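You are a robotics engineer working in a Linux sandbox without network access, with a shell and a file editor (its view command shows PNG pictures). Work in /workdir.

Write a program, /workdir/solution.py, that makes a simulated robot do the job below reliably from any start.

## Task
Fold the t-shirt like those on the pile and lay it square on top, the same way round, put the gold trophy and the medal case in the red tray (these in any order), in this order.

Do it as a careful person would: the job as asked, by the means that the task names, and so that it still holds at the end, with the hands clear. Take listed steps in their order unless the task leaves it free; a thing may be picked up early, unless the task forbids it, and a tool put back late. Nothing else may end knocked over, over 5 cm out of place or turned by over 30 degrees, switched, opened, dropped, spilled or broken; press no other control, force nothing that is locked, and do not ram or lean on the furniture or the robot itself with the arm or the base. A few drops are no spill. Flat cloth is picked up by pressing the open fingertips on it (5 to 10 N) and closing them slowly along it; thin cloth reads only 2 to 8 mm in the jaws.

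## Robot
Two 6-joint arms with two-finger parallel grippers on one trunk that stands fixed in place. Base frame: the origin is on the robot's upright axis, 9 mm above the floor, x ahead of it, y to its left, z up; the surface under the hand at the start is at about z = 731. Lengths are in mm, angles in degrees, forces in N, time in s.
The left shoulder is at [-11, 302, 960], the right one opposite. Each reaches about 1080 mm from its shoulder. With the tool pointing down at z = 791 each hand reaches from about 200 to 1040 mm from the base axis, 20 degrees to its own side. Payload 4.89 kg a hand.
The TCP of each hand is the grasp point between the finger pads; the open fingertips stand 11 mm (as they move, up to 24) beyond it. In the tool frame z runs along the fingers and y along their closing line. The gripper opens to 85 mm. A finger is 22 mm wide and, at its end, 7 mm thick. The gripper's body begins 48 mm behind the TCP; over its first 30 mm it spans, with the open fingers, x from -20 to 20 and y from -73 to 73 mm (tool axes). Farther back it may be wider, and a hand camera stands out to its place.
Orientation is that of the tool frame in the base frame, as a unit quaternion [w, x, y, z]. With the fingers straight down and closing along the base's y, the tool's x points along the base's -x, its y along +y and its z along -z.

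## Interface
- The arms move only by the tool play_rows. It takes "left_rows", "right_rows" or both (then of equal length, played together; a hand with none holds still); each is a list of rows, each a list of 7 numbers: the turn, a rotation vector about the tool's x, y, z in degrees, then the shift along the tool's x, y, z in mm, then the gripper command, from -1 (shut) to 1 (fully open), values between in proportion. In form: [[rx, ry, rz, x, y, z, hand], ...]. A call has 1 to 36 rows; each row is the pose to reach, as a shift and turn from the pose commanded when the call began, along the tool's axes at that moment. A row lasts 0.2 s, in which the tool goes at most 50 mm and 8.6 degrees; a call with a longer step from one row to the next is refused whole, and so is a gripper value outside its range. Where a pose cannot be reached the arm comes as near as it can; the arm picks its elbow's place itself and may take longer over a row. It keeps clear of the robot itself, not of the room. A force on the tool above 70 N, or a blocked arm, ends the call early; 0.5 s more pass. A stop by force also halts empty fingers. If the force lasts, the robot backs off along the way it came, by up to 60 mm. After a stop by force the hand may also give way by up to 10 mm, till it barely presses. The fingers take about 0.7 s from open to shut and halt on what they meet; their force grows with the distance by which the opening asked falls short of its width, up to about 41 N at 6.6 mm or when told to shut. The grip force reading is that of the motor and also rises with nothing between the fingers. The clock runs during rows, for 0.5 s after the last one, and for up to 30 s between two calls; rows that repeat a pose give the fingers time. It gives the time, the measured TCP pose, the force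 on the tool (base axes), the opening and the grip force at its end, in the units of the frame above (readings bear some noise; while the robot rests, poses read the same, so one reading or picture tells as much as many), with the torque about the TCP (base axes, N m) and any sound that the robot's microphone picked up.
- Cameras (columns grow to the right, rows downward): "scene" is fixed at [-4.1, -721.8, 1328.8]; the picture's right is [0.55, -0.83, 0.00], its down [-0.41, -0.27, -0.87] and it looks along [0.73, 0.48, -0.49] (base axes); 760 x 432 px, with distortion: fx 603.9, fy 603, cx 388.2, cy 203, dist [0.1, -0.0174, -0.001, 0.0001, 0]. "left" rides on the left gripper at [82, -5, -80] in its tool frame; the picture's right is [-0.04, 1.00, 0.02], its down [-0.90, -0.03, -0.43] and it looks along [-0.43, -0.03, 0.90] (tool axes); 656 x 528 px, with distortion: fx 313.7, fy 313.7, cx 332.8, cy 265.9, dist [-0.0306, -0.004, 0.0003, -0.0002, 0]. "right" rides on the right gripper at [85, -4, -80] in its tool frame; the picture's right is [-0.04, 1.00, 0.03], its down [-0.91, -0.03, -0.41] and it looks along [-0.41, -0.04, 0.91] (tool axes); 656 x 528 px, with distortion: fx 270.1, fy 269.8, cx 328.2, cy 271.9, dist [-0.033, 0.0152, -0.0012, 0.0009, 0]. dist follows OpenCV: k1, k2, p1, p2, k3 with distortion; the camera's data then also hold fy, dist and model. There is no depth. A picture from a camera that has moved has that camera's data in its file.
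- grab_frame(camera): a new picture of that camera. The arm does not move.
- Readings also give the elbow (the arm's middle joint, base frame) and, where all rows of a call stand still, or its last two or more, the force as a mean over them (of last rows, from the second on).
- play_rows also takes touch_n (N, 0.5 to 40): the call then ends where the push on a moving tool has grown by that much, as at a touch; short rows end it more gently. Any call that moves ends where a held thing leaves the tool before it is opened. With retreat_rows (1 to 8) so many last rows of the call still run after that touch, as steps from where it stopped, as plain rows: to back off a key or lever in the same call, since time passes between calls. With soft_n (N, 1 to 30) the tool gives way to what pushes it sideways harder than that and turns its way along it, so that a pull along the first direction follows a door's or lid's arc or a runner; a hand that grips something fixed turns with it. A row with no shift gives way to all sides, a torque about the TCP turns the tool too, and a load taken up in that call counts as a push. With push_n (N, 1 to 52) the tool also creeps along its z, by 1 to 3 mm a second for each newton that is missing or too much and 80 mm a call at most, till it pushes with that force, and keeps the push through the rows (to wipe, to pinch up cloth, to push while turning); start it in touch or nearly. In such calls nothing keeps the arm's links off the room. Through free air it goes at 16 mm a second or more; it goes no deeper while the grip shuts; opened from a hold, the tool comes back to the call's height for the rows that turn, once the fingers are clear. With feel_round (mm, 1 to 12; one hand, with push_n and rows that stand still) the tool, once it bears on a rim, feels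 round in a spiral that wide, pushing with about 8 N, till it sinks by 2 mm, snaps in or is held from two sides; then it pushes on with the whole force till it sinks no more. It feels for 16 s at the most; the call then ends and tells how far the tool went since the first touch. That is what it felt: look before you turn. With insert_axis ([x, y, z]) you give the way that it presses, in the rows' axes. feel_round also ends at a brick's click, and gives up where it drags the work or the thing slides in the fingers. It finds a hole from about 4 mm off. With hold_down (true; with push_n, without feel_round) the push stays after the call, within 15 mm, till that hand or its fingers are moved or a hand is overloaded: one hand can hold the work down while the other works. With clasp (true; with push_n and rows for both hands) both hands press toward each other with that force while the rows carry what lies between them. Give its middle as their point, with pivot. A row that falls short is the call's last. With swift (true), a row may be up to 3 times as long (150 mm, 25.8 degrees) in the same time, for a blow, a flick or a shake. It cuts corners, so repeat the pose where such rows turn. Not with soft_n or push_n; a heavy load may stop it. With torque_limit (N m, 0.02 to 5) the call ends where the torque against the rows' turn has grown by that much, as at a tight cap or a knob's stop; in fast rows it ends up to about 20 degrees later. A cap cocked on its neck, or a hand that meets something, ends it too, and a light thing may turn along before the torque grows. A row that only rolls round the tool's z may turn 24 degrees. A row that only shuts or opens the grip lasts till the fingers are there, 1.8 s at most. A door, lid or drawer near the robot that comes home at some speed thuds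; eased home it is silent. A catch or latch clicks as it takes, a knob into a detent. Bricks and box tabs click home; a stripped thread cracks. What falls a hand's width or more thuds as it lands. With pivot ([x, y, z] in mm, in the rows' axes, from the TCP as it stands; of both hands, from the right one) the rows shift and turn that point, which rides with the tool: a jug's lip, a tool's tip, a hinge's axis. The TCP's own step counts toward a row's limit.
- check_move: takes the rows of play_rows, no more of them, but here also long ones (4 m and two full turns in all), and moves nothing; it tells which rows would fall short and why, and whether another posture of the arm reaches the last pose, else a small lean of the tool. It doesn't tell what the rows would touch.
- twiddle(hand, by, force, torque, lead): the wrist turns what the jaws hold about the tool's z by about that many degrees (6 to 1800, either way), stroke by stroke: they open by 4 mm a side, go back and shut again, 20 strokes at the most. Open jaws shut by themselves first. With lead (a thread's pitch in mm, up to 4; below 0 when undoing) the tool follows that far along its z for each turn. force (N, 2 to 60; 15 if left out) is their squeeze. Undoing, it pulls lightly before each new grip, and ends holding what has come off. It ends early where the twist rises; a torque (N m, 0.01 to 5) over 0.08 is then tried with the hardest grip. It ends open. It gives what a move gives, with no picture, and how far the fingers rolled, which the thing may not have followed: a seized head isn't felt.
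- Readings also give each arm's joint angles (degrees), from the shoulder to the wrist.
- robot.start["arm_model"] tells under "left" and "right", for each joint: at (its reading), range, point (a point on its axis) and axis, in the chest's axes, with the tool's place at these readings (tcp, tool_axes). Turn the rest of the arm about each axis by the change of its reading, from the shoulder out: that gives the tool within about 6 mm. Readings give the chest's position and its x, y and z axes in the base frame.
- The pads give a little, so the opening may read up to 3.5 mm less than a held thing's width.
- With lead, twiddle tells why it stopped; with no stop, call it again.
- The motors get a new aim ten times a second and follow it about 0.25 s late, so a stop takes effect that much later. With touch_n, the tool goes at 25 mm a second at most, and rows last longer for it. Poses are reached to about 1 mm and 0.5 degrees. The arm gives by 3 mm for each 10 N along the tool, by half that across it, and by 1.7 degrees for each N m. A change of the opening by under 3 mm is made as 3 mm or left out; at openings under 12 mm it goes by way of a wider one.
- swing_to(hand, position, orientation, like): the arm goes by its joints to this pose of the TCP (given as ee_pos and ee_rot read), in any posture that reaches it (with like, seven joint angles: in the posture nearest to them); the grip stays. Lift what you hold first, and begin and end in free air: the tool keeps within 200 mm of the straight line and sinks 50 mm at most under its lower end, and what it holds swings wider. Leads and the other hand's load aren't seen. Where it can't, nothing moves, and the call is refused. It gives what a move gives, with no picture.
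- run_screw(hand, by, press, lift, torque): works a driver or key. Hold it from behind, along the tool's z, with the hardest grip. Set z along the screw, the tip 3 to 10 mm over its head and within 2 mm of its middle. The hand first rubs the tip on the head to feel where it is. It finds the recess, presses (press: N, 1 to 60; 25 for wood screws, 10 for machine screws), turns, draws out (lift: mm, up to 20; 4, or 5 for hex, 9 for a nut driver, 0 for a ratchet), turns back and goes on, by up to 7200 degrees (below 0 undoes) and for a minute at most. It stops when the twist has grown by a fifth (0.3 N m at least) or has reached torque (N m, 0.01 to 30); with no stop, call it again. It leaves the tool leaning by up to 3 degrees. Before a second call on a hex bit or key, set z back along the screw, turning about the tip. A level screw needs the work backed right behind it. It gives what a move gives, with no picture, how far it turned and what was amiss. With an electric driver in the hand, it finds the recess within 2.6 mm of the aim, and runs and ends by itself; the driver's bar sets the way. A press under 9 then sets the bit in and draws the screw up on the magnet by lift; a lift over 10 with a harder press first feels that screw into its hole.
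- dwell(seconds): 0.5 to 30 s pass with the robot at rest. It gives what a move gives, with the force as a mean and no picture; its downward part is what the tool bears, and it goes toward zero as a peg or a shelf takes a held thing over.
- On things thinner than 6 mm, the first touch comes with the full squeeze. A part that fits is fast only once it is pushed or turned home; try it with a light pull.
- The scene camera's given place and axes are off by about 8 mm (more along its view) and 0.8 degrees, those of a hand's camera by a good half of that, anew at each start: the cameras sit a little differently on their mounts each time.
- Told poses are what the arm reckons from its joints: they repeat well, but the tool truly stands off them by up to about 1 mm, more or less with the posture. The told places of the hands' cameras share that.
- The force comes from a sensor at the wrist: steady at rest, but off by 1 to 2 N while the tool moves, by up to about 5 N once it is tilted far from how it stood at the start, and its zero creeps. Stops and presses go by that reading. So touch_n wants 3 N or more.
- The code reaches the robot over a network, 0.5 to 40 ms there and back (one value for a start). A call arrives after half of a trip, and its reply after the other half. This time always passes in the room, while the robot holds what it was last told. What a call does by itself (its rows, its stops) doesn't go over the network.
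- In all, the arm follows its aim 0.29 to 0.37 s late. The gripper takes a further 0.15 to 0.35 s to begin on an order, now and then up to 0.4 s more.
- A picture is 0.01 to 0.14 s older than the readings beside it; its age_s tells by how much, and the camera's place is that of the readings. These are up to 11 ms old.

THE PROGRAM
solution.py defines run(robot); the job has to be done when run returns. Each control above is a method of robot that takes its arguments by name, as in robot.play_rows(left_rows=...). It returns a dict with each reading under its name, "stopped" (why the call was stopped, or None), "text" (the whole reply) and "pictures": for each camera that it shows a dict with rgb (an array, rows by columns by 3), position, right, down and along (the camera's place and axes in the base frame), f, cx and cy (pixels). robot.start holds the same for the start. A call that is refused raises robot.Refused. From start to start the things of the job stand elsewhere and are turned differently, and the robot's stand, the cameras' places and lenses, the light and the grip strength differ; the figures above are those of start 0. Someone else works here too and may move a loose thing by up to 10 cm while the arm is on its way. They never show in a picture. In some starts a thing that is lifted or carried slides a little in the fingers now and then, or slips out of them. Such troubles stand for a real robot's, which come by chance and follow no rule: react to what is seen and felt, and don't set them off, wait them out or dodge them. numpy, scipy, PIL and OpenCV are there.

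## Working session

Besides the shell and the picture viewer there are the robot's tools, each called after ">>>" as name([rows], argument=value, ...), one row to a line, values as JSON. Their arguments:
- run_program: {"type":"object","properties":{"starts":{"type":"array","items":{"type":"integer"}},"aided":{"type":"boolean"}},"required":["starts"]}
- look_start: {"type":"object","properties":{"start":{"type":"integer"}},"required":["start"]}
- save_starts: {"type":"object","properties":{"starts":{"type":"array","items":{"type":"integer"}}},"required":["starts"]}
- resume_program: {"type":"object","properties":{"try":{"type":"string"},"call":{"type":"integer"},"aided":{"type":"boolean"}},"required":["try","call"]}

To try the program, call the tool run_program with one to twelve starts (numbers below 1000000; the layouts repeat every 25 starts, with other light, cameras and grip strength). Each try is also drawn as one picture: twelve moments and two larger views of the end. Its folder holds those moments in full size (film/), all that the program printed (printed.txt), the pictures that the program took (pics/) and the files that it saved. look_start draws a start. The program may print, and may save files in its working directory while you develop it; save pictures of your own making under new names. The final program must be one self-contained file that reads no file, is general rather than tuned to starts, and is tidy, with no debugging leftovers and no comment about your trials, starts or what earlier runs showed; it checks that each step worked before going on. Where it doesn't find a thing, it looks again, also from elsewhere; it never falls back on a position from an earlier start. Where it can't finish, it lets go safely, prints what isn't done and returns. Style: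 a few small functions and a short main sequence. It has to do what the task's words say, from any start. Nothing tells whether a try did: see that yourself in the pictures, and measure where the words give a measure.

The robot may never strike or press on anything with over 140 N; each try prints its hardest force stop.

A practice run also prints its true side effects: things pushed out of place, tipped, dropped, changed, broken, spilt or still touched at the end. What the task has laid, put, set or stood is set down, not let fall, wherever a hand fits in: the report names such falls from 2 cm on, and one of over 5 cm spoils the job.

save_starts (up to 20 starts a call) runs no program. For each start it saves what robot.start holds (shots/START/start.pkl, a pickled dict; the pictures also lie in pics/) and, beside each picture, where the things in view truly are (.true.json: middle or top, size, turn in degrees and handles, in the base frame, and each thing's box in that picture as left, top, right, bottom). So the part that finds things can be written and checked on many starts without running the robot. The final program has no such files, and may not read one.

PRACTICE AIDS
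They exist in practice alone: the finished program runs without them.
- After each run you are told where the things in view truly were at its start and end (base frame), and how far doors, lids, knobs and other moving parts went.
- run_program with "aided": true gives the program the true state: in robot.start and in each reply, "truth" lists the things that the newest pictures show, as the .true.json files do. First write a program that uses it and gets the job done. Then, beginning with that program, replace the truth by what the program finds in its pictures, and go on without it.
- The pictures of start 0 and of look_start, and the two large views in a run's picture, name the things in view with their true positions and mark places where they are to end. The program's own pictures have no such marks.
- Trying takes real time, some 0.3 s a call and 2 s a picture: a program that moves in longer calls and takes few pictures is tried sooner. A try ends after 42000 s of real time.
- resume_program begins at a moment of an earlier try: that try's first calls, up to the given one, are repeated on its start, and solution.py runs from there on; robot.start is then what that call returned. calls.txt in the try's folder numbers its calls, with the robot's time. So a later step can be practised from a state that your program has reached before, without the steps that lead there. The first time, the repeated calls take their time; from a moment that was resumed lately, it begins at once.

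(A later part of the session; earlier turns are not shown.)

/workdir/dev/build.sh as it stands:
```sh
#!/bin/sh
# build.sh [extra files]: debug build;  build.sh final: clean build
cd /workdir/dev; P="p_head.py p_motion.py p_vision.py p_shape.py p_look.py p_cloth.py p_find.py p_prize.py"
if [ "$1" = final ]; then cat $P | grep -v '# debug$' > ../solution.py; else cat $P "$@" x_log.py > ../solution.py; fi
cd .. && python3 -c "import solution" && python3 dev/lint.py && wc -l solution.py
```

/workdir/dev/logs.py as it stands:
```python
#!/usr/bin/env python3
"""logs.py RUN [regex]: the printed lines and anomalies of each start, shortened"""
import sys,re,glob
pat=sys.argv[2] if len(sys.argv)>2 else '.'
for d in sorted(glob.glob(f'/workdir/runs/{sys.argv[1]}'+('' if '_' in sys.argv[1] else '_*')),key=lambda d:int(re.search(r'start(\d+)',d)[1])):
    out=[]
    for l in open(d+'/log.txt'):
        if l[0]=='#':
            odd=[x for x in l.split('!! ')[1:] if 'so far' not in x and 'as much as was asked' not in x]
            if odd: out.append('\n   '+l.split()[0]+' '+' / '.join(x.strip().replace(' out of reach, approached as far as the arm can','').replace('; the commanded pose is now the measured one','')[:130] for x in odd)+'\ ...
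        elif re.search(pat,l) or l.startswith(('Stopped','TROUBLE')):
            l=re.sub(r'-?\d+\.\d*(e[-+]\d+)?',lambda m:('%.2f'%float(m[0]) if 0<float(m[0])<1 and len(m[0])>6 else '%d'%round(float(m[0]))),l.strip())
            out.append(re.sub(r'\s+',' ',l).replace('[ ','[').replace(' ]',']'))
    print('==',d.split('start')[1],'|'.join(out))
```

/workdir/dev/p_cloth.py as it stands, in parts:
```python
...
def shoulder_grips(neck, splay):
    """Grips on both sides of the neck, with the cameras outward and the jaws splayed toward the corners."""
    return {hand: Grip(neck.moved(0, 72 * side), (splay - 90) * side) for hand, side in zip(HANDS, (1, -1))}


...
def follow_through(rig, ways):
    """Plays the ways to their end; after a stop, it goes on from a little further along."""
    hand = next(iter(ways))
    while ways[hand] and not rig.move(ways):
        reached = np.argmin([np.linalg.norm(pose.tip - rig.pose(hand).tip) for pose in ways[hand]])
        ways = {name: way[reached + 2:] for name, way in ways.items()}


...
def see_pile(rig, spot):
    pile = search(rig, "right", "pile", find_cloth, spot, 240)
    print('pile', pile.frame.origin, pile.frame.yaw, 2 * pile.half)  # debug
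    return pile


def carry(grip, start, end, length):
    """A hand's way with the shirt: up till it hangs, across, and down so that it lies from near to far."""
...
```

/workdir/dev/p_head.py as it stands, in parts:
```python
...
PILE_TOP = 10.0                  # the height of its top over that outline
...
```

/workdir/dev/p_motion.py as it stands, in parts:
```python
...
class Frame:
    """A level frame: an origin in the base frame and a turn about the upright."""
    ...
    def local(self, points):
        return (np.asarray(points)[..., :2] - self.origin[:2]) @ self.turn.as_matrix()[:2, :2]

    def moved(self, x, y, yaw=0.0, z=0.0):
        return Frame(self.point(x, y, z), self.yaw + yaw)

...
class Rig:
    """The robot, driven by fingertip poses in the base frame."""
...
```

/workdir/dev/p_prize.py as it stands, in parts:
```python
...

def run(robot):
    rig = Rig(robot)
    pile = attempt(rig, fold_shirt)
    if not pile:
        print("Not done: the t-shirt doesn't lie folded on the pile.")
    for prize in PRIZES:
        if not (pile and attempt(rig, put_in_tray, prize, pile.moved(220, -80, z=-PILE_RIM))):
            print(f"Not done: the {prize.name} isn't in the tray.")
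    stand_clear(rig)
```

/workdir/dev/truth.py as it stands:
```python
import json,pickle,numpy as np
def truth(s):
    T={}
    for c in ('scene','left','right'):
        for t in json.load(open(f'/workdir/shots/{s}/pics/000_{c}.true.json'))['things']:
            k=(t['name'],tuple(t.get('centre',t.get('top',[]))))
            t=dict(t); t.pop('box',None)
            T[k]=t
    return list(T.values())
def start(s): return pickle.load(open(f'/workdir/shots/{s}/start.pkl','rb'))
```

>>> run_program(starts=[50,55,57,58,60,61,62,63,64,66,72,74])

```text
start 50: the program ran to its end; ended at 233 s after 115 calls; force stops 0; side effects: none; picture: runs/020_start50/film.png
truly, at the start (base frame, mm): green t-shirt middle [655.0, 11.0, 739.0], its own corners (two of the hem, then the upper outer ends) [[404.0, -124.0, 739.0], [448.0, 206.0, 739.0], [802.0, 235.0, 739.0], [740.0, -252.0, 739.0]], the middle of its top edge [853.0, -13.0, 739.0], 100% lying open; gold trophy middle [611.0, -381.0, 772.0], turned 62.0 degrees; prize tray top [625.0, -500.0, 741.0], turned -98.0 degrees; medal case middle [711.0, -344.0, 748.0], turned -15.0 degrees; cream folding board middle [649.0, 8.0, 734.0], turned -98.0 degrees; folded green t-shirt middle [414.0, -407.0, 768.0], turned -102.0 degrees; red tray middle [625.0, -500.0, 749.0], turned -98.0 degrees; folded green t-shirt middle [424.0, -408.0, 747.0], turned -105.0 degrees; white shirt board middle [420.0, -403.0, 734.0], turned -104.0 degrees; small prize board middle [631.0, -435.0, 734.0], turned -102.0 degrees; orange duster middle [784.0, -584.0, 753.0], its own corners [[803.0, -570.0, 738.0], [849.0, -669.0, 739.0], [844.0, -568.0, 786.0], [688.0, -469.0, 764.0]], 35% lying open
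truly, at the end (base frame, mm): green t-shirt middle [402.0, -399.0, 791.0], its own corners (two of the hem, then the upper outer ends) [[510.0, -383.0, 789.0], [491.0, -467.0, 787.0], [395.0, -399.0, 783.0], [392.0, -369.0, 783.0]], the middle of its top edge [510.0, -428.0, 782.0], 29% lying open; gold trophy middle [621.0, -532.0, 776.0], turned -8.0 degrees; prize tray top [625.0, -500.0, 741.0], turned -98.0 degrees; medal case middle [630.0, -467.0, 752.0], turned -8.0 degrees; folded green t-shirt middle [414.0, -407.0, 768.0], turned -102.0 degrees; folded green t-shirt middle [424.0, -408.0, 747.0], turned -105.0 degrees; white shirt board middle [420.0, -403.0, 734.0], turned -104.0 degrees; small prize board middle [631.0, -435.0, 734.0], turned -102.0 degrees; red tray middle [625.0, -500.0, 749.0], turned -98.0 degrees; orange duster middle [784.0, -584.0, 753.0], its own corners [[803.0, -570.0, 738.0], [849.0, -669.0, 739.0], [844.0, -568.0, 786.0], [688.0, -469.0, 764.0]], 35% lying open

start 55: the program ran to its end; ended at 213 s after 105 calls; force stops 0; side effects: none; picture: runs/020_start55/film.png
truly, at the start (base frame, mm): green t-shirt middle [544.0, 273.0, 754.0], its own corners (two of the hem, then the upper outer ends) [[381.0, 38.0, 754.0], [270.0, 352.0, 754.0], [568.0, 549.0, 755.0], [737.0, 73.0, 755.0]], the middle of its top edge [735.0, 340.0, 754.0], 100% lying open; gold trophy middle [747.0, -104.0, 786.0], turned -146.0 degrees; prize tray top [793.0, -229.0, 756.0], turned 105.0 degrees; medal case middle [792.0, -43.0, 762.0], turned -10.0 degrees; cream folding board middle [538.0, 270.0, 749.0], turned -71.0 degrees; folded green t-shirt middle [535.0, -164.0, 783.0], turned -80.0 degrees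; folded green t-shirt middle [545.0, -163.0, 762.0], turned -83.0 degrees; white shirt board middle [540.0, -158.0, 749.0], turned -82.0 degrees; red tray middle [793.0, -229.0, 763.0], turned 105.0 degrees; small prize board middle [776.0, -162.0, 749.0], turned -75.0 degrees
truly, at the end (base frame, mm): green t-shirt middle [524.0, -163.0, 807.0], its own corners (two of the hem, then the upper outer ends) [[624.0, -113.0, 804.0], [633.0, -181.0, 805.0], [546.0, -221.0, 803.0], [506.0, -150.0, 800.0]], the middle of its top edge [631.0, -145.0, 799.0], 26% lying open; gold trophy middle [801.0, -260.0, 790.0], turned -164.0 degrees; prize tray top [793.0, -229.0, 756.0], turned 105.0 degrees; medal case middle [784.0, -195.0, 766.0], turned -166.0 degrees; cream folding board middle [538.0, 270.0, 749.0], turned -71.0 degrees; folded green t-shirt middle [535.0, -164.0, 783.0], turned -80.0 degrees; folded green t-shirt middle [545.0, -163.0, 762.0], turned -83.0 degrees; white shirt board middle [540.0, -158.0, 749.0], turned -82.0 degrees; red tray middle [793.0, -229.0, 763.0], turned 105.0 degrees; small prize board middle [776.0, -162.0, 749.0], turned -75.0 degrees

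start 57: the program ran to its end; ended at 210 s after 105 calls; force stops 0; side effects: none; picture: runs/020_start57/film.png
truly, at the start (base frame, mm): green t-shirt middle [557.0, 41.0, 757.0], its own corners (two of the hem, then the upper outer ends) [[311.0, -81.0, 759.0], [353.0, 240.0, 757.0], [709.0, 273.0, 757.0], [632.0, -226.0, 757.0]], the middle of its top edge [757.0, 10.0, 756.0], 100% lying open; gold trophy middle [572.0, -356.0, 790.0], turned -141.0 degrees; prize tray top [566.0, -469.0, 759.0], turned 77.0 degrees; medal case middle [608.0, -265.0, 766.0], turned -102.0 degrees; red tray middle [566.0, -469.0, 766.0], turned 77.0 degrees; cream folding board middle [551.0, 42.0, 752.0], turned -99.0 degrees; small prize board middle [580.0, -404.0, 752.0], turned -103.0 degrees; orange duster middle [735.0, -533.0, 773.0], its own corners [[751.0, -520.0, 756.0], [797.0, -605.0, 759.0], [794.0, -515.0, 807.0], [669.0, -408.0, 797.0]], 30% lying open; folded green t-shirt middle [371.0, -382.0, 785.0], turned -101.0 degrees; blue dish middle [760.0, -545.0, 765.0], turned -100.0 degrees; folded green t-shirt middle [381.0, -383.0, 764.0], turned -104.0 degrees; white shirt board middle [377.0, -379.0, 751.0], turned -102.0 degrees
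truly, at the end (base frame, mm): green t-shirt middle [380.0, -381.0, 808.0], its own corners (two of the hem, then the upper outer ends) [[502.0, -371.0, 803.0], [484.0, -436.0, 811.0], [343.0, -439.0, 805.0], [353.0, -359.0, 801.0]], the middle of its top edge [480.0, -404.0, 802.0], 25% lying open; gold trophy middle [558.0, -501.0, 794.0], turned 168.0 degrees; prize tray top [566.0, -469.0, 759.0], turned 77.0 degrees; medal case middle [572.0, -439.0, 769.0], turned 167.0 degrees; red tray middle [566.0, -469.0, 766.0], turned 77.0 degrees; small prize board middle [580.0, -404.0, 752.0], turned -103.0 degrees; folded green t-shirt middle [371.0, -382.0, 785.0], turned -101.0 degrees; folded green t-shirt middle [381.0, -383.0, 764.0], turned -104.0 degrees; white shirt board middle [377.0, -379.0, 751.0], turned -102.0 degrees; orange duster middle [735.0, -533.0, 773.0], its own corners [[751.0, -520.0, 756.0], [797.0, -605.0, 759.0], [794.0, -515.0, 807.0], [669.0, -408.0, 797.0]], 30% lying open; blue dish middle [760.0, -545.0, 765.0], turned -100.0 degrees

start 58: the program ran to its end; ended at 220 s after 107 calls; force stops 0; side effects: none; picture: runs/020_start58/film.png
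truly, at the start (base frame, mm): green t-shirt middle [638.0, 226.0, 747.0], its own corners (two of the hem, then the upper outer ends) [[443.0, 18.0, 747.0], [378.0, 345.0, 747.0], [702.0, 496.0, 748.0], [799.0, 1.0, 748.0]], the middle of its top edge [837.0, 266.0, 747.0], 100% lying open; gold trophy middle [804.0, -98.0, 782.0], turned 142.0 degrees; prize tray top [837.0, -282.0, 749.0], turned 99.0 degrees; medal case middle [850.0, -83.0, 756.0], turned -160.0 degrees; folded green t-shirt middle [586.0, -218.0, 776.0], turned -83.0 degrees; folded green t-shirt middle [595.0, -215.0, 755.0], turned -86.0 degrees; white shirt board middle [590.0, -212.0, 742.0], turned -85.0 degrees; cream folding board middle [632.0, 225.0, 742.0], turned -79.0 degrees; small prize board middle [817.0, -205.0, 742.0], turned -81.0 degrees; red tray middle [837.0, -282.0, 756.0], turned 99.0 degrees; orange duster middle [990.0, -247.0, 763.0], its own corners [[1001.0, -228.0, 746.0], [1072.0, -295.0, 749.0], [1033.0, -203.0, 783.0], [881.0, -154.0, 764.0]], 32% lying open
truly, at the end (base frame, mm): green t-shirt middle [572.0, -215.0, 798.0], its own corners (two of the hem, then the upper outer ends) [[674.0, -163.0, 795.0], [678.0, -245.0, 796.0], [560.0, -248.0, 791.0], [559.0, -191.0, 791.0]], the middle of its top edge [683.0, -205.0, 789.0], 28% lying open; gold trophy middle [842.0, -314.0, 786.0], turned -176.0 degrees; prize tray top [837.0, -282.0, 749.0], turned 99.0 degrees; medal case middle [831.0, -249.0, 760.0], turned -171.0 degrees; folded green t-shirt middle [586.0, -218.0, 776.0], turned -83.0 degrees; folded green t-shirt middle [595.0, -215.0, 755.0], turned -86.0 degrees; white shirt board middle [590.0, -212.0, 742.0], turned -85.0 degrees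; cream folding board middle [632.0, 225.0, 742.0], turned -79.0 degrees; red tray middle [837.0, -282.0, 756.0], turned 99.0 degrees

start 60: the program ran to its end; ended at 217 s after 107 calls; force stops 0; side effects: none; picture: runs/020_start60/film.png
truly, at the start (base frame, mm): green t-shirt middle [544.0, 70.0, 739.0], its own corners (two of the hem, then the upper outer ends) [[360.0, -74.0, 738.0], [323.0, 249.0, 738.0], [676.0, 313.0, 739.0], [634.0, -189.0, 739.0]], the middle of its top edge [744.0, 55.0, 738.0], 100% lying open; gold trophy middle [683.0, -281.0, 772.0], turned 121.0 degrees; prize tray top [615.0, -421.0, 741.0], turned 88.0 degrees; medal case middle [598.0, -239.0, 748.0], turned -17.0 degrees; cream folding board middle [537.0, 74.0, 734.0], turned -95.0 degrees; folded green t-shirt middle [388.0, -341.0, 769.0], turned -97.0 degrees; red tray middle [615.0, -421.0, 749.0], turned 88.0 degrees; small prize board middle [611.0, -373.0, 734.0], turned -96.0 degrees; folded green t-shirt middle [398.0, -340.0, 747.0], turned -100.0 degrees; white shirt board middle [394.0, -337.0, 734.0], turned -98.0 degrees; orange duster middle [758.0, -471.0, 756.0], its own corners [[775.0, -458.0, 738.0], [823.0, -543.0, 741.0], [810.0, -446.0, 793.0], [682.0, -351.0, 760.0]], 31% lying open; blue dish middle [786.0, -483.0, 746.0], turned -100.0 degrees
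truly, at the end (base frame, mm): green t-shirt middle [376.0, -339.0, 793.0], its own corners (two of the hem, then the upper outer ends) [[448.0, -309.0, 802.0], [476.0, -392.0, 789.0], [366.0, -369.0, 784.0], [342.0, -295.0, 788.0]], the middle of its top edge [482.0, -340.0, 782.0], 27% lying open; gold trophy middle [613.0, -455.0, 776.0], turned 178.0 degrees; prize tray top [615.0, -421.0, 741.0], turned 88.0 degrees; medal case middle [616.0, -387.0, 752.0], turned -2.0 degrees; folded green t-shirt middle [388.0, -341.0, 769.0], turned -97.0 degrees; red tray middle [615.0, -421.0, 749.0], turned 88.0 degrees; small prize board middle [611.0, -373.0, 734.0], turned -96.0 degrees; folded green t-shirt middle [398.0, -340.0, 747.0], turned -100.0 degrees; white shirt board middle [394.0, -337.0, 734.0], turned -98.0 degrees; orange duster middle [758.0, -471.0, 756.0], its own corners [[775.0, -458.0, 738.0], [823.0, -543.0, 741.0], [810.0, -446.0, 793.0], [682.0, -351.0, 760.0]], 31% lying open; blue dish middle [786.0, -483.0, 746.0], turned -100.0 degrees; cream folding board middle [537.0, 74.0, 734.0], turned -95.0 degrees

start 61: the program ran to its end; ended at 222 s after 107 calls; force stops 0; side effects: none; picture: runs/020_start61/film.png
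truly, at the start (base frame, mm): green t-shirt middle [575.0, 269.0, 744.0], its own corners (two of the hem, then the upper outer ends) [[405.0, 40.0, 743.0], [304.0, 357.0, 744.0], [607.0, 545.0, 744.0], [761.0, 64.0, 744.0]], the middle of its top edge [768.0, 331.0, 743.0], 100% lying open; gold trophy middle [727.0, -119.0, 778.0], turned 150.0 degrees; prize tray top [741.0, -234.0, 745.0], turned 94.0 degrees; medal case middle [756.0, -44.0, 752.0], turned 178.0 degrees; folded green t-shirt middle [516.0, -212.0, 772.0], turned -75.0 degrees; cream folding board middle [569.0, 267.0, 739.0], turned -72.0 degrees; folded green t-shirt middle [525.0, -206.0, 751.0], turned -77.0 degrees; white shirt board middle [520.0, -206.0, 738.0], turned -76.0 degrees; red tray middle [741.0, -234.0, 752.0], turned 94.0 degrees; small prize board middle [736.0, -161.0, 738.0], turned -86.0 degrees; orange duster middle [936.0, -195.0, 759.0], its own corners [[945.0, -173.0, 742.0], [1022.0, -237.0, 746.0], [975.0, -149.0, 784.0], [821.0, -104.0, 777.0]], 32% lying open
truly, at the end (base frame, mm): green t-shirt middle [502.0, -212.0, 797.0], its own corners (two of the hem, then the upper outer ends) [[601.0, -160.0, 796.0], [615.0, -221.0, 797.0], [496.0, -225.0, 788.0], [486.0, -173.0, 792.0]], the middle of its top edge [609.0, -187.0, 788.0], 25% lying open; gold trophy middle [743.0, -268.0, 782.0], turned -177.0 degrees; prize tray top [741.0, -234.0, 745.0], turned 94.0 degrees; medal case middle [740.0, -200.0, 756.0], turned -176.0 degrees; folded green t-shirt middle [516.0, -212.0, 772.0], turned -75.0 degrees; cream folding board middle [569.0, 267.0, 739.0], turned -72.0 degrees; folded green t-shirt middle [525.0, -206.0, 751.0], turned -77.0 degrees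; white shirt board middle [520.0, -206.0, 738.0], turned -76.0 degrees; red tray middle [741.0, -234.0, 752.0], turned 94.0 degrees; small prize board middle [736.0, -161.0, 738.0], turned -86.0 degrees

start 62: the program ran to its end; ended at 216 s after 107 calls; force stops 0; side effects: none; picture: runs/020_start62/film.png
truly, at the start (base frame, mm): green t-shirt middle [645.0, 217.0, 747.0], its own corners (two of the hem, then the upper outer ends) [[422.0, 39.0, 747.0], [404.0, 371.0, 747.0], [746.0, 475.0, 748.0], [773.0, -29.0, 748.0]], the middle of its top edge [847.0, 228.0, 747.0], 100% lying open; gold trophy middle [700.0, -132.0, 777.0], turned 64.0 degrees; prize tray top [759.0, -309.0, 749.0], turned 93.0 degrees; medal case middle [777.0, -135.0, 755.0], turned 1.0 degrees; folded green t-shirt middle [528.0, -230.0, 776.0], turned -87.0 degrees; cream folding board middle [638.0, 217.0, 742.0], turned -87.0 degrees; folded green t-shirt middle [538.0, -227.0, 755.0], turned -90.0 degrees; white shirt board middle [533.0, -225.0, 742.0], turned -88.0 degrees; red tray middle [759.0, -309.0, 757.0], turned 93.0 degrees; small prize board middle [755.0, -244.0, 742.0], turned -87.0 degrees
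truly, at the end (base frame, mm): green t-shirt middle [531.0, -226.0, 799.0], its own corners (two of the hem, then the upper outer ends) [[640.0, -178.0, 796.0], [641.0, -258.0, 810.0], [504.0, -263.0, 791.0], [492.0, -200.0, 793.0]], the middle of its top edge [634.0, -221.0, 803.0], 28% lying open; gold trophy middle [760.0, -341.0, 782.0], turned 9.0 degrees; prize tray top [759.0, -309.0, 749.0], turned 93.0 degrees; medal case middle [758.0, -278.0, 759.0], turned 5.0 degrees; folded green t-shirt middle [528.0, -230.0, 776.0], turned -87.0 degrees; folded green t-shirt middle [538.0, -227.0, 755.0], turned -90.0 degrees; white shirt board middle [533.0, -225.0, 742.0], turned -88.0 degrees; cream folding board middle [638.0, 217.0, 742.0], turned -87.0 degrees; red tray middle [759.0, -309.0, 757.0], turned 93.0 degrees; small prize board middle [755.0, -244.0, 742.0], turned -87.0 degrees

start 63: the program ran to its end; ended at 229 s after 114 calls; force stops 0; side effects: none; picture: runs/020_start63/film.png
truly, at the start (base frame, mm): green t-shirt middle [694.0, 35.0, 746.0], its own corners (two of the hem, then the upper outer ends) [[456.0, -109.0, 743.0], [490.0, 222.0, 743.0], [848.0, 265.0, 745.0], [770.0, -219.0, 760.0]], the middle of its top edge [753.0, 45.0, 756.0], 88% lying open; gold trophy middle [751.0, -261.0, 774.0], turned 85.0 degrees; prize tray top [752.0, -485.0, 746.0], turned 80.0 degrees; medal case middle [830.0, -310.0, 751.0], turned 161.0 degrees; folded green t-shirt middle [546.0, -377.0, 772.0], turned -97.0 degrees; folded green t-shirt middle [556.0, -376.0, 751.0], turned -100.0 degrees; cream folding board middle [697.0, 33.0, 738.0], turned -96.0 degrees; white shirt board middle [552.0, -373.0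, 738.0], turned -98.0 degrees; red tray middle [752.0, -485.0, 753.0], turned 80.0 degrees; small prize board middle [765.0, -416.0, 739.0], turned -100.0 degrees; orange duster middle [907.0, -541.0, 760.0], its own corners [[922.0, -526.0, 742.0], [975.0, -608.0, 745.0], [964.0, -521.0, 799.0], [826.0, -422.0, 778.0]], 31% lying open
truly, at the end (base frame, mm): green t-shirt middle [542.0, -376.0, 796.0], its own corners (two of the hem, then the upper outer ends) [[646.0, -350.0, 794.0], [641.0, -414.0, 795.0], [514.0, -403.0, 798.0], [543.0, -361.0, 788.0]], the middle of its top edge [647.0, -389.0, 785.0], 26% lying open; gold trophy middle [746.0, -520.0, 778.0], turned 169.0 degrees; prize tray top [752.0, -485.0, 746.0], turned 80.0 degrees; medal case middle [759.0, -450.0, 755.0], turned 170.0 degrees; folded green t-shirt middle [546.0, -377.0, 772.0], turned -97.0 degrees; folded green t-shirt middle [557.0, -376.0, 751.0], turned -100.0 degrees; white shirt board middle [552.0, -373.0, 738.0], turned -98.0 degrees; red tray middle [752.0, -485.0, 753.0], turned 80.0 degrees; small prize board middle [765.0, -416.0, 739.0], turned -100.0 degrees

start 64: the program ran to its end; ended at 215 s after 105 calls; force stops 0; side effects: none; picture: runs/020_start64/film.png
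truly, at the start (base frame, mm): green t-shirt middle [700.0, 257.0, 749.0], its own corners (two of the hem, then the upper outer ends) [[481.0, 74.0, 749.0], [457.0, 406.0, 749.0], [796.0, 517.0, 750.0], [833.0, 14.0, 750.0]], the middle of its top edge [902.0, 272.0, 749.0], 100% lying open; gold trophy middle [858.0, -137.0, 784.0], turned -2.0 degrees; prize tray top [855.0, -246.0, 752.0], turned 91.0 degrees; medal case middle [890.0, -62.0, 758.0], turned 85.0 degrees; folded green t-shirt middle [624.0, -185.0, 779.0], turned -90.0 degrees; folded green t-shirt middle [634.0, -187.0, 758.0], turned -92.0 degrees; white shirt board middle [629.0, -181.0, 745.0], turned -91.0 degrees; cream folding board middle [694.0, 257.0, 744.0], turned -86.0 degrees; red tray middle [855.0, -246.0, 758.0], turned 91.0 degrees; small prize board middle [853.0, -178.0, 745.0], turned -89.0 degrees
truly, at the end (base frame, mm): green t-shirt middle [618.0, -183.0, 802.0], its own corners (two of the hem, then the upper outer ends) [[729.0, -147.0, 801.0], [724.0, -217.0, 802.0], [605.0, -253.0, 800.0], [598.0, -166.0, 794.0]], the middle of its top edge [725.0, -180.0, 795.0], 26% lying open; gold trophy middle [855.0, -280.0, 787.0], turned 1.0 degrees; prize tray top [855.0, -246.0, 752.0], turned 91.0 degrees; medal case middle [854.0, -209.0, 762.0], turned 1.0 degrees; folded green t-shirt middle [624.0, -185.0, 779.0], turned -90.0 degrees; cream folding board middle [694.0, 257.0, 744.0], turned -86.0 degrees; folded green t-shirt middle [634.0, -187.0, 758.0], turned -92.0 degrees; white shirt board middle [629.0, -181.0, 745.0], turned -91.0 degrees

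start 66: the program ran to its end; ended at 221 s after 111 calls; force stops 0; side effects: none; picture: runs/020_start66/film.png
truly, at the start (base frame, mm): green t-shirt middle [589.0, 230.0, 746.0], its own corners (two of the hem, then the upper outer ends) [[399.0, 17.0, 745.0], [327.0, 342.0, 746.0], [647.0, 501.0, 746.0], [756.0, 8.0, 746.0]], the middle of its top edge [787.0, 273.0, 745.0], 100% lying open; gold trophy middle [799.0, -145.0, 776.0], turned 94.0 degrees; prize tray top [814.0, -254.0, 748.0], turned 105.0 degrees; medal case middle [850.0, -80.0, 755.0], turned -31.0 degrees; folded green t-shirt middle [595.0, -256.0, 776.0], turned -81.0 degrees; folded green t-shirt middle [605.0, -255.0, 754.0], turned -83.0 degrees; white shirt board middle [599.0, -251.0, 741.0], turned -82.0 degrees; cream folding board middle [583.0, 228.0, 741.0], turned -78.0 degrees; red tray middle [814.0, -254.0, 756.0], turned 105.0 degrees; small prize board middle [814.0, -203.0, 741.0], turned -80.0 degrees
truly, at the end (base frame, mm): green t-shirt middle [585.0, -256.0, 799.0], its own corners (two of the hem, then the upper outer ends) [[680.0, -203.0, 796.0], [696.0, -278.0, 797.0], [586.0, -283.0, 791.0], [518.0, -196.0, 796.0]], the middle of its top edge [691.0, -235.0, 791.0], 27% lying open; gold trophy middle [822.0, -288.0, 780.0], turned 16.0 degrees; prize tray top [814.0, -254.0, 748.0], turned 105.0 degrees; medal case middle [804.0, -215.0, 759.0], turned -165.0 degrees; folded green t-shirt middle [595.0, -256.0, 776.0], turned -81.0 degrees; folded green t-shirt middle [605.0, -255.0, 754.0], turned -83.0 degrees; white shirt board middle [599.0, -251.0, 741.0], turned -82.0 degrees; cream folding board middle [583.0,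 228.0, 741.0], turned -78.0 degrees; red tray middle [814.0, -254.0, 756.0], turned 105.0 degrees

start 72: the program ran to its end; ended at 209 s after 103 calls; force stops 0; side effects: none; picture: runs/020_start72/film.png
truly, at the start (base frame, mm): green t-shirt middle [636.0, 221.0, 749.0], its own corners (two of the hem, then the upper outer ends) [[417.0, 38.0, 749.0], [393.0, 370.0, 749.0], [733.0, 481.0, 750.0], [768.0, -23.0, 750.0]], the middle of its top edge [838.0, 235.0, 749.0], 100% lying open; gold trophy middle [761.0, -175.0, 781.0], turned 0.0 degrees; prize tray top [765.0, -293.0, 751.0], turned 92.0 degrees; medal case middle [715.0, -117.0, 757.0], turned 98.0 degrees; cream folding board middle [630.0, 220.0, 744.0], turned -86.0 degrees; folded green t-shirt middle [527.0, -249.0, 779.0], turned -87.0 degrees; folded green t-shirt middle [537.0, -248.0, 758.0], turned -89.0 degrees; white shirt board middle [532.0, -244.0, 744.0], turned -88.0 degrees; red tray middle [765.0, -293.0, 758.0], turned 92.0 degrees; small prize board middle [751.0, -234.0, 744.0], turned -83.0 degrees
truly, at the end (base frame, mm): green t-shirt middle [515.0, -249.0, 802.0], its own corners (two of the hem, then the upper outer ends) [[619.0, -202.0, 804.0], [631.0, -281.0, 796.0], [490.0, -306.0, 798.0], [484.0, -246.0, 794.0]], the middle of its top edge [618.0, -240.0, 796.0], 26% lying open; gold trophy middle [766.0, -328.0, 784.0], turned 3.0 degrees; prize tray top [765.0, -293.0, 751.0], turned 92.0 degrees; medal case middle [764.0, -257.0, 761.0], turned 2.0 degrees; folded green t-shirt middle [528.0, -249.0, 779.0], turned -87.0 degrees; folded green t-shirt middle [537.0, -248.0, 758.0], turned -89.0 degrees; white shirt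 board middle [532.0, -244.0, 744.0], turned -88.0 degrees; cream folding board middle [630.0, 220.0, 744.0], turned -86.0 degrees; red tray middle [765.0, -293.0, 758.0], turned 92.0 degrees; small prize board middle [751.0, -234.0, 744.0], turned -83.0 degrees

start 74: the program ran to its end; ended at 213 s after 105 calls; force stops 0; side effects: none; picture: runs/020_start74/film.png
truly, at the start (base frame, mm): green t-shirt middle [512.0, 117.0, 744.0], its own corners (two of the hem, then the upper outer ends) [[293.0, -67.0, 744.0], [268.0, 265.0, 744.0], [608.0, 377.0, 745.0], [645.0, -126.0, 745.0]], the middle of its top edge [714.0, 132.0, 744.0], 100% lying open; gold trophy middle [609.0, -295.0, 776.0], turned 138.0 degrees; prize tray top [639.0, -409.0, 747.0], turned 96.0 degrees; medal case middle [673.0, -221.0, 753.0], turned -53.0 degrees; folded green t-shirt middle [407.0, -347.0, 773.0], turned -81.0 degrees; red tray middle [639.0, -409.0, 754.0], turned 96.0 degrees; folded green t-shirt middle [418.0, -338.0, 752.0], turned -83.0 degrees; white shirt board middle [411.0, -341.0, 739.0], turned -82.0 degrees; small prize board middle [638.0, -354.0, 740.0], turned -82.0 degrees; cream folding board middle [506.0, 116.0, 739.0], turned -86.0 degrees; orange duster middle [811.0, -440.0, 760.0], its own corners [[824.0, -421.0, 743.0], [892.0, -490.0, 747.0], [858.0, -402.0, 791.0], [704.0, -351.0, 779.0]], 31% lying open; blue dish middle [840.0, -443.0, 752.0], turned -83.0 degrees
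truly, at the end (base frame, mm): green t-shirt middle [396.0, -342.0, 797.0], its own corners (two of the hem, then the upper outer ends) [[487.0, -287.0, 800.0], [506.0, -370.0, 799.0], [403.0, -363.0, 789.0], [346.0, -291.0, 792.0]], the middle of its top edge [500.0, -322.0, 789.0], 28% lying open; gold trophy middle [642.0, -439.0, 780.0], turned -174.0 degrees; prize tray top [639.0, -409.0, 747.0], turned 96.0 degrees; medal case middle [635.0, -377.0, 757.0], turned -174.0 degrees; folded green t-shirt middle [407.0, -347.0, 773.0], turned -81.0 degrees; folded green t-shirt middle [418.0, -338.0, 752.0], turned -83.0 degrees; red tray middle [639.0, -409.0, 754.0], turned 96.0 degrees; white shirt board middle [411.0, -341.0, 739.0], turned -82.0 degrees; small prize board middle [638.0, -354.0, 740.0], turned -82.0 degrees; orange duster middle [811.0, -440.0, 760.0], its own corners [[824.0, -421.0, 743.0], [892.0, -490.0, 747.0], [858.0, -402.0, 791.0], [704.0, -351.0, 779.0]], 31% lying open; cream folding board middle [506.0, 116.0, 739.0], turned -86.0 degrees; blue dish middle [840.0, -443.0, 752.0], turned -83.0 degrees
```

```bash
cd /workdir/dev && python3 logs.py 020 'pack|^end|strip' | sed -E 's/(pack|strip) \[[^]]*\]/\1/g'; python3 stages.py 4 420 end 020
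```

```text
== 50 strip -8 [450 188]|strip -8 [444 192]|pack -8 [226 196]|pack -6 [221 198]|end [-114 -99] [111 106]
== 55 strip 17 [449 177]|pack 14 [222 180]|pack 15 [220 181]|end [-110 -90] [112 95]
== 57 strip -11 [448 178]|pack -10 [211 179]|pack -6 [211 180]|end [-105 -90] [126 96]
== 58 strip 10 [448 185]|pack 10 [221 189]|pack 13 [223 192]|end [-112 -97] [113 103]
== 60 strip -6 [448 184]|pack -7 [222 189]|pack -4 [220 190]|end [-114 -102] [112 97]
== 61 strip 16 [451 178]|pack 15 [222 184]|pack 19 [225 184]|end [-110 -94] [114 98]
== 62 strip 0.92 [449 181]|pack 0.43 [210 190]|pack 2 [210 191]|end [-105 -94] [128 99]
== 63 strip -7 [444 179]|pack -9 [217 182]|pack -8 [216 184]|end [-105 -99] [113 94]
== 64 strip 2 [449 176]|pack -2 [219 180]|pack -1 [214 183]|end [-106 -91] [116 93]
== 66 strip 12 [449 189]|pack 12 [218 192]|pack 14 [219 192]|end [-112 -106] [116 98]
== 72 strip 2 [446 180]|pack 3 [213 186]|pack 5 [211 189]|end [-111 -97] [111 95]
== 74 strip 4 [449 185]|pack 2 [223 196]|pack 7 [222 195]|end [-108 -98] [115 102]
12
```

View /workdir/v/m.jpg

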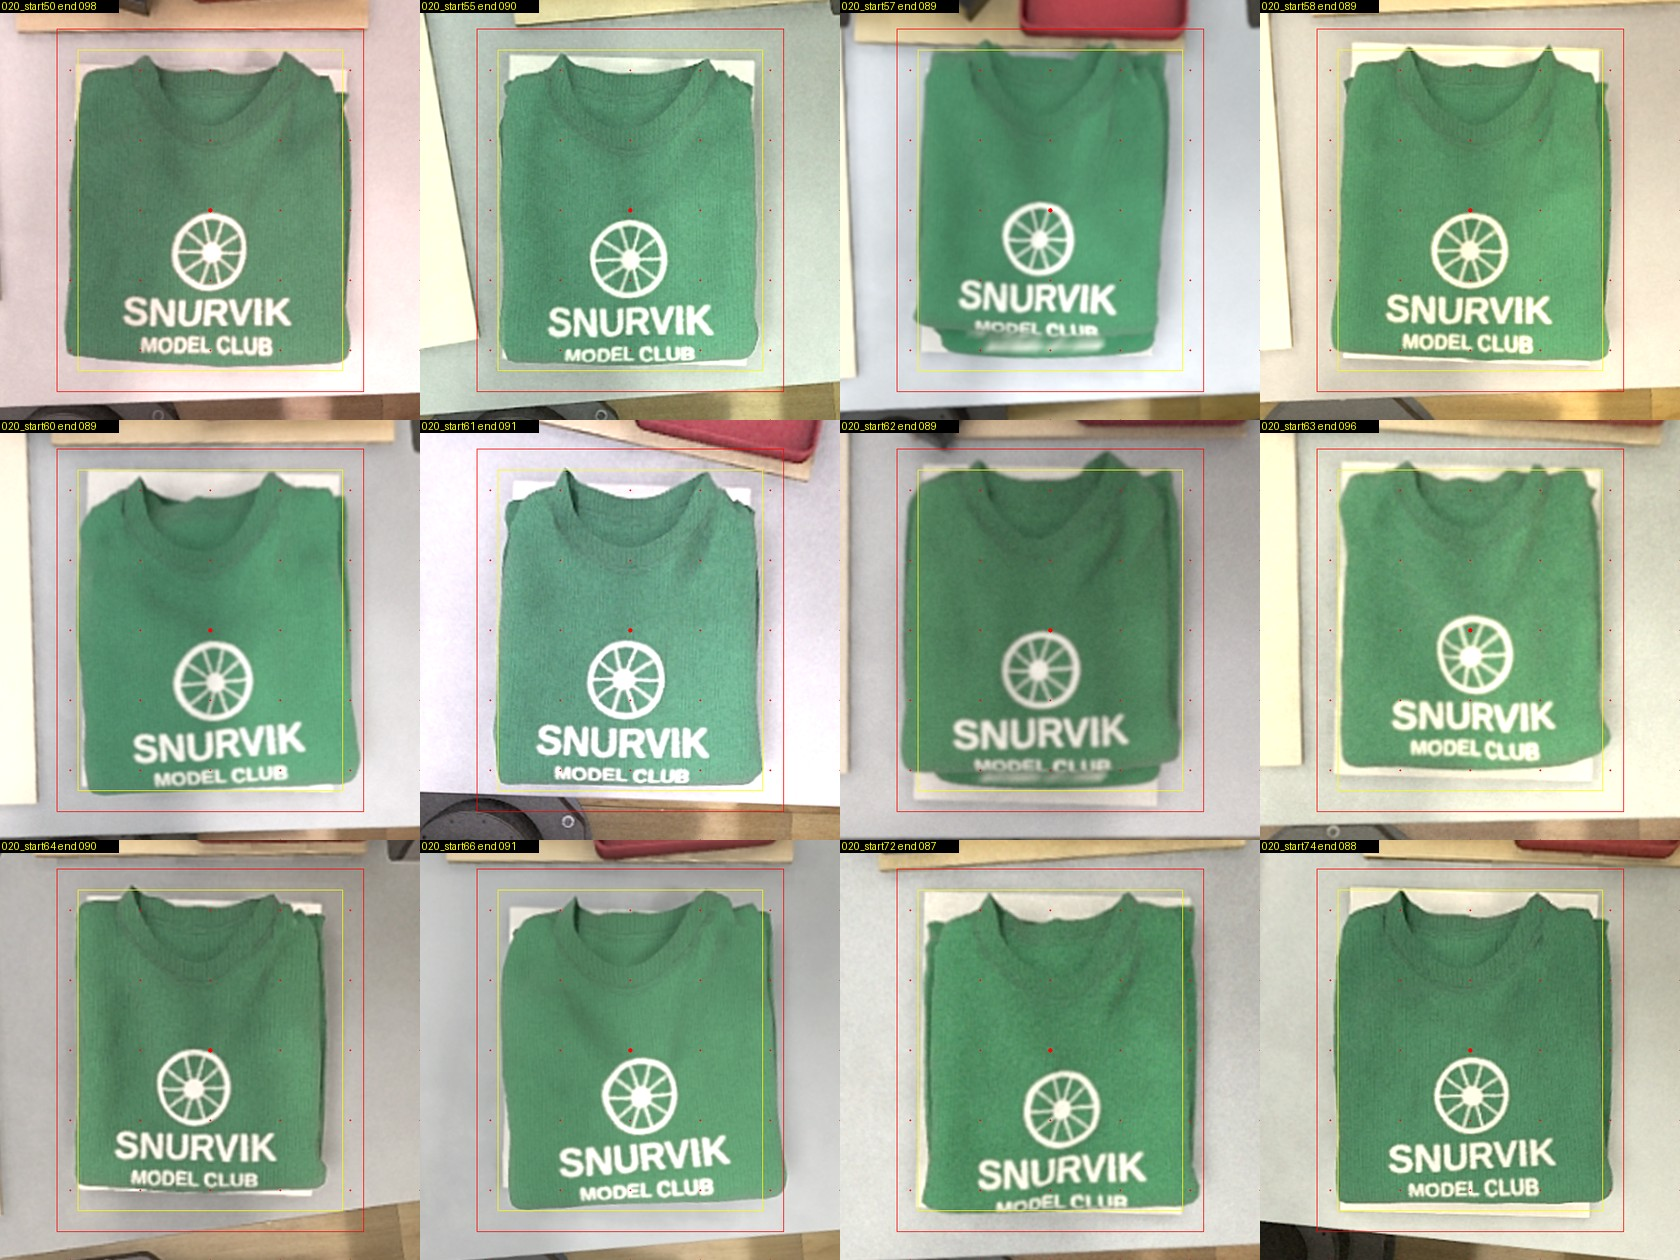

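```bash
cd /workdir/dev && python3 - <<'E'
import glob,re
from truth import truth
print([t for t in truth(7) if 'folded' in t['name']])
for d in sorted(glob.glob('/workdir/runs/018*')+glob.glob('/workdir/runs/020*')):
    L=open(d+'/log.txt').read().split('\n'); e=[i for i,l in enumerate(L) if l.startswith('end ')]
    if not e: continue
    k=[i for i,l in enumerate(L[:e[0]]) if 'push_n=6' in l][-1]
    pk=[l for l in L if l.startswith('pack')][-1]; ln=float(re.findall(r'-?\d+\.?\d*',pk)[-2]); far=float(re.findall(r'-?\d+\.?\d*',L[e[0]])[2])
    s=[i for i,l in enumerate(L) if l.startswith('strip')][-1]; s=[l for l in L[s:] if 'push_n=6' in l][1]
    print(d[-11:],ln,round(far-ln/2-(17 if '018' in d else 15)),re.findall(r' o(\S+)',L[k]),re.findall(r' o(\S+)',L[k+1]),'half-fold',re.findall(r' o(\S+)',s))
E
python3 stages.py 6 290 'strip|pack' 020_start57 020_start62 020_start72 020_start58
```

```text
[{'name': 'folded green t-shirt', 'centre': [371.0, -382.0, 785.0], 'size': [189.0, 229.0, 21.0], 'yaw': -101.0, 'tilt': 0, 'foot_top_z': [775.0, 796.0]}, {'name': 'folded green t-shirt', 'centre': [381.0, -383.0, 764.0], 'size': [189.0, 229.0, 21.0], 'yaw': -104.0, 'tilt': 0, 'foot_top_z': [752.0, 777.0]}]
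018_start26 220.5 -3 ['7.2', '6.8'] ['6.5', '6.8'] half-fold ['3.0', '2.7']
018_start27 216.3 -16 ['8.8', '8.8'] ['7.9', '8.5'] half-fold ['3.6', '3.6']
018_start28 226.1 -12 ['6.8', '6.4'] ['6.0', '6.0'] half-fold ['2.8', '2.8']
018_start31 219.8 -6 ['6.3', '7.0'] ['5.9', '6.7'] half-fold ['4.4', '2.2']
018_start34 220.2 -12 ['8.4', '10.4'] ['8.0', '9.6'] half-fold ['4.0', '2.4']
018_start42 224.7 -10 ['6.5', '10.1'] ['5.9', '9.2'] half-fold ['3.6', '2.3']
018_start43 213.2 -6 ['8.0', '8.0'] ['7.7', '8.0'] half-fold ['2.8', '2.4']
018_start45 219.0 -13 ['8.1', '10.4'] ['7.2', '9.9'] half-fold ['3.5', '2.3']
018_start46 217.5 -8 ['8.5', '8.8'] ['7.9', '8.5'] half-fold ['3.6', '3.2']
018_start69 220.9 -10 ['7.5', '9.5'] ['7.2', '9.2'] half-fold ['3.2', '2.8']
018_start73 212.1 -8 ['8.9', '9.2'] ['8.4', '8.9'] half-fold ['2.7', '2.4']
020_start50 221.2 -15 ['6.8', '7.1'] ['6.1', '6.5'] half-fold ['3.7', '2.4']
020_start55 219.7 -13 ['6.7', '7.3'] ['6.7', '6.7'] half-fold ['3.1', '2.5']
020_start57 211.2 5 ['8.8', '8.8'] ['8.4', '8.4'] half-fold ['3.2', '2.4']
020_start58 223.3 -13 ['6.8', '6.5'] ['6.5', '6.1'] half-fold ['7.2', '3.0']
020_start60 220.4 -13 ['6.1', '7.0'] ['4.8', '6.7'] half-fold ['3.2', '2.6']
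020_start61 224.9 -13 ['6.4', '6.7'] ['6.1', '6.1'] half-fold ['3.2', '2.6']
020_start62 210.2 8 ['11.2', '9.5'] ['9.5', '8.7'] half-fold ['2.5', '2.5']
020_start63 216.2 -10 ['6.7', '9.3'] ['6.7', '8.4'] half-fold ['3.5', '3.5']
020_start64 214.2 -6 ['8.0', '10.8'] ['6.8', '10.4'] half-fold ['4.0', '3.2']
020_start66 218.6 -8 ['6.8', '8.8'] ['6.0', '8.8'] half-fold ['3.6', '2.4']
020_start72 210.9 -10 ['10.7', '10.4'] ['9.9', '9.6'] half-fold ['3.2', '2.3']
020_start74 222.3 -11 ['6.4', '6.9'] ['6.0', '6.4'] half-fold ['3.7', '2.8']
12
```

View /workdir/v/m.jpg

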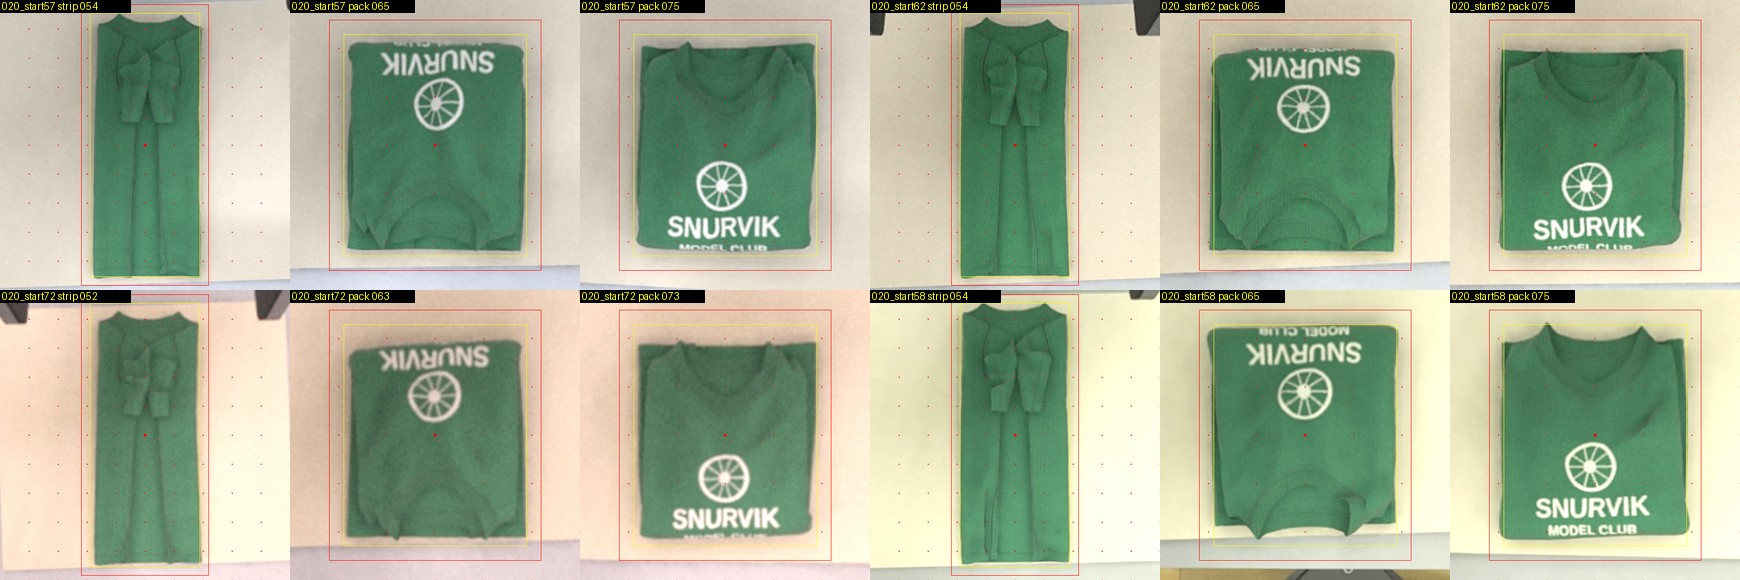

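```bash
cd /workdir/dev && cat > mk11.py <<'E'
import glob,re,sys
T=[]
for d in sorted(glob.glob('/workdir/runs/020*')):
    L=open(d+'/log.txt').read().split('\n'); e=[i for i,l in enumerate(L) if l.startswith('end ')][0]
    k=[i for i,l in enumerate(L[:e]) if 'push_n=6' in l][-1]; num=lambda l:[float(x) for x in re.findall(r'-?\d+\.?\d*',l[l.index('['):])]
    T.append((num(L[k])[:2],num([l for l in L[:k] if l.startswith('pack')][-1]),num([l for l in L[:k] if l.startswith('pile')][-1]))); print(d[-11:],L[k].split()[0],end='; ')
open('e11.py','w').write(f'''
T = {T}
def run(robot):
    rig = Rig(robot); rig.gap = dict(left=0, right=0)
    _, pk, pl = min(T, key=lambda t: np.hypot(*(np.array(t[0]) - robot.start["left_ee_pos"][:2])))
    spot, half, pile, bite = Frame(pk[:3], pk[3]), np.array(pk[4:]) / 2, Frame(pl[:3], pl[3]), 59
    print('pile', pile.origin, pile.yaw)
    start, end = spot.moved(half[0] - bite, 0), pile.moved(half[0] - bite + 15, 0, z=PILE_TOP)
    ways = {{hand: carry(grip, start, end, 2 * half[0] - bite) for hand, grip in shoulder_grips(start, 0).items()}}
    for a, b in {sys.argv[1]}:
        follow_through(rig, {{h: w[a:b] for h, w in ways.items()}})
        robot.grab_frame(camera="scene")
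    both = pile.local(see_pile(rig, pile.moved(0, 0, z=PILE_TOP + 15)).outline)
    print('end', both.min(0), both.max(0))
''')
E
python3 mk11.py "((0,36),(36,40),(40,43),(43,45),(45,99))" && ./build.sh e11.py
```

```text
020_start50 #72; 020_start55 #64; 020_start57 #64; 020_start58 #64; 020_start60 #64; 020_start61 #66; 020_start62 #64; 020_start63 #71; 020_start64 #64; 020_start66 #66; 020_start72 #62; 020_start74 #64; unused set()
long lines [789, 813, 815, 816, 817]
821 solution.py
```

>>> resume_program(try="020_start57", call=64)

```text
start 57: the program ran to its end; ended at 155 s after 12 calls; force stops 0; side effects: none; picture: runs/021_start57/film.png
truly, at the start (base frame, mm): green t-shirt middle [557.0, 41.0, 757.0], its own corners (two of the hem, then the upper outer ends) [[311.0, -81.0, 759.0], [353.0, 240.0, 757.0], [709.0, 273.0, 757.0], [632.0, -226.0, 757.0]], the middle of its top edge [757.0, 10.0, 756.0], 100% lying open; gold trophy middle [572.0, -356.0, 790.0], turned -141.0 degrees; prize tray top [566.0, -469.0, 759.0], turned 77.0 degrees; medal case middle [608.0, -265.0, 766.0], turned -102.0 degrees; red tray middle [566.0, -469.0, 766.0], turned 77.0 degrees; cream folding board middle [551.0, 42.0, 752.0], turned -99.0 degrees; small prize board middle [580.0, -404.0, 752.0], turned -103.0 degrees; orange duster middle [735.0, -533.0, 773.0], its own corners [[751.0, -520.0, 756.0], [797.0, -605.0, 759.0], [794.0, -515.0, 807.0], [669.0, -408.0, 797.0]], 30% lying open; folded green t-shirt middle [371.0, -382.0, 785.0], turned -101.0 degrees; blue dish middle [760.0, -545.0, 765.0], turned -100.0 degrees; folded green t-shirt middle [381.0, -383.0, 764.0], turned -104.0 degrees; white shirt board middle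 [377.0, -379.0, 751.0], turned -102.0 degrees
truly, at the end (base frame, mm): green t-shirt middle [380.0, -382.0, 808.0], its own corners (two of the hem, then the upper outer ends) [[500.0, -372.0, 805.0], [483.0, -437.0, 811.0], [342.0, -439.0, 805.0], [352.0, -359.0, 801.0]], the middle of its top edge [479.0, -404.0, 803.0], 26% lying open; gold trophy middle [572.0, -356.0, 790.0], turned -141.0 degrees; prize tray top [566.0, -469.0, 759.0], turned 77.0 degrees; medal case middle [608.0, -265.0, 766.0], turned -102.0 degrees; folded green t-shirt middle [371.0, -382.0, 785.0], turned -101.0 degrees; folded green t-shirt middle [381.0, -383.0, 764.0], turned -104.0 degrees; white shirt board middle [377.0, -379.0, 751.0], turned -102.0 degrees; red tray middle [566.0, -469.0, 766.0], turned 77.0 degrees; small prize board middle [580.0, -404.0, 752.0], turned -103.0 degrees
```

>>> resume_program(try="020_start62", call=64)

```text
start 62: the program ran to its end; ended at 158 s after 12 calls; force stops 0; side effects: none; picture: runs/022_start62/film.png
truly, at the start (base frame, mm): green t-shirt middle [645.0, 217.0, 747.0], its own corners (two of the hem, then the upper outer ends) [[422.0, 39.0, 747.0], [404.0, 371.0, 747.0], [746.0, 475.0, 748.0], [773.0, -29.0, 748.0]], the middle of its top edge [847.0, 228.0, 747.0], 100% lying open; gold trophy middle [700.0, -132.0, 777.0], turned 64.0 degrees; prize tray top [759.0, -309.0, 749.0], turned 93.0 degrees; medal case middle [777.0, -135.0, 755.0], turned 1.0 degrees; folded green t-shirt middle [528.0, -230.0, 776.0], turned -87.0 degrees; cream folding board middle [638.0, 217.0, 742.0], turned -87.0 degrees; folded green t-shirt middle [538.0, -227.0, 755.0], turned -90.0 degrees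; white shirt board middle [533.0, -225.0, 742.0], turned -88.0 degrees; red tray middle [759.0, -309.0, 757.0], turned 93.0 degrees; small prize board middle [755.0, -244.0, 742.0], turned -87.0 degrees
truly, at the end (base frame, mm): green t-shirt middle [529.0, -226.0, 799.0], its own corners (two of the hem, then the upper outer ends) [[639.0, -179.0, 796.0], [642.0, -258.0, 804.0], [502.0, -263.0, 791.0], [491.0, -201.0, 793.0]], the middle of its top edge [631.0, -222.0, 796.0], 28% lying open; gold trophy middle [700.0, -132.0, 777.0], turned 64.0 degrees; prize tray top [759.0, -309.0, 749.0], turned 93.0 degrees; medal case middle [777.0, -135.0, 755.0], turned 1.0 degrees; folded green t-shirt middle [528.0, -230.0, 776.0], turned -87.0 degrees; folded green t-shirt middle [538.0, -227.0, 755.0], turned -90.0 degrees; white shirt board middle [533.0, -225.0, 742.0], turned -88.0 degrees; cream folding board middle [638.0, 217.0, 742.0], turned -87.0 degrees; small prize board middle [755.0, -244.0, 742.0], turned -87.0 degrees; red tray middle [759.0, -309.0, 757.0], turned 93.0 degrees
```

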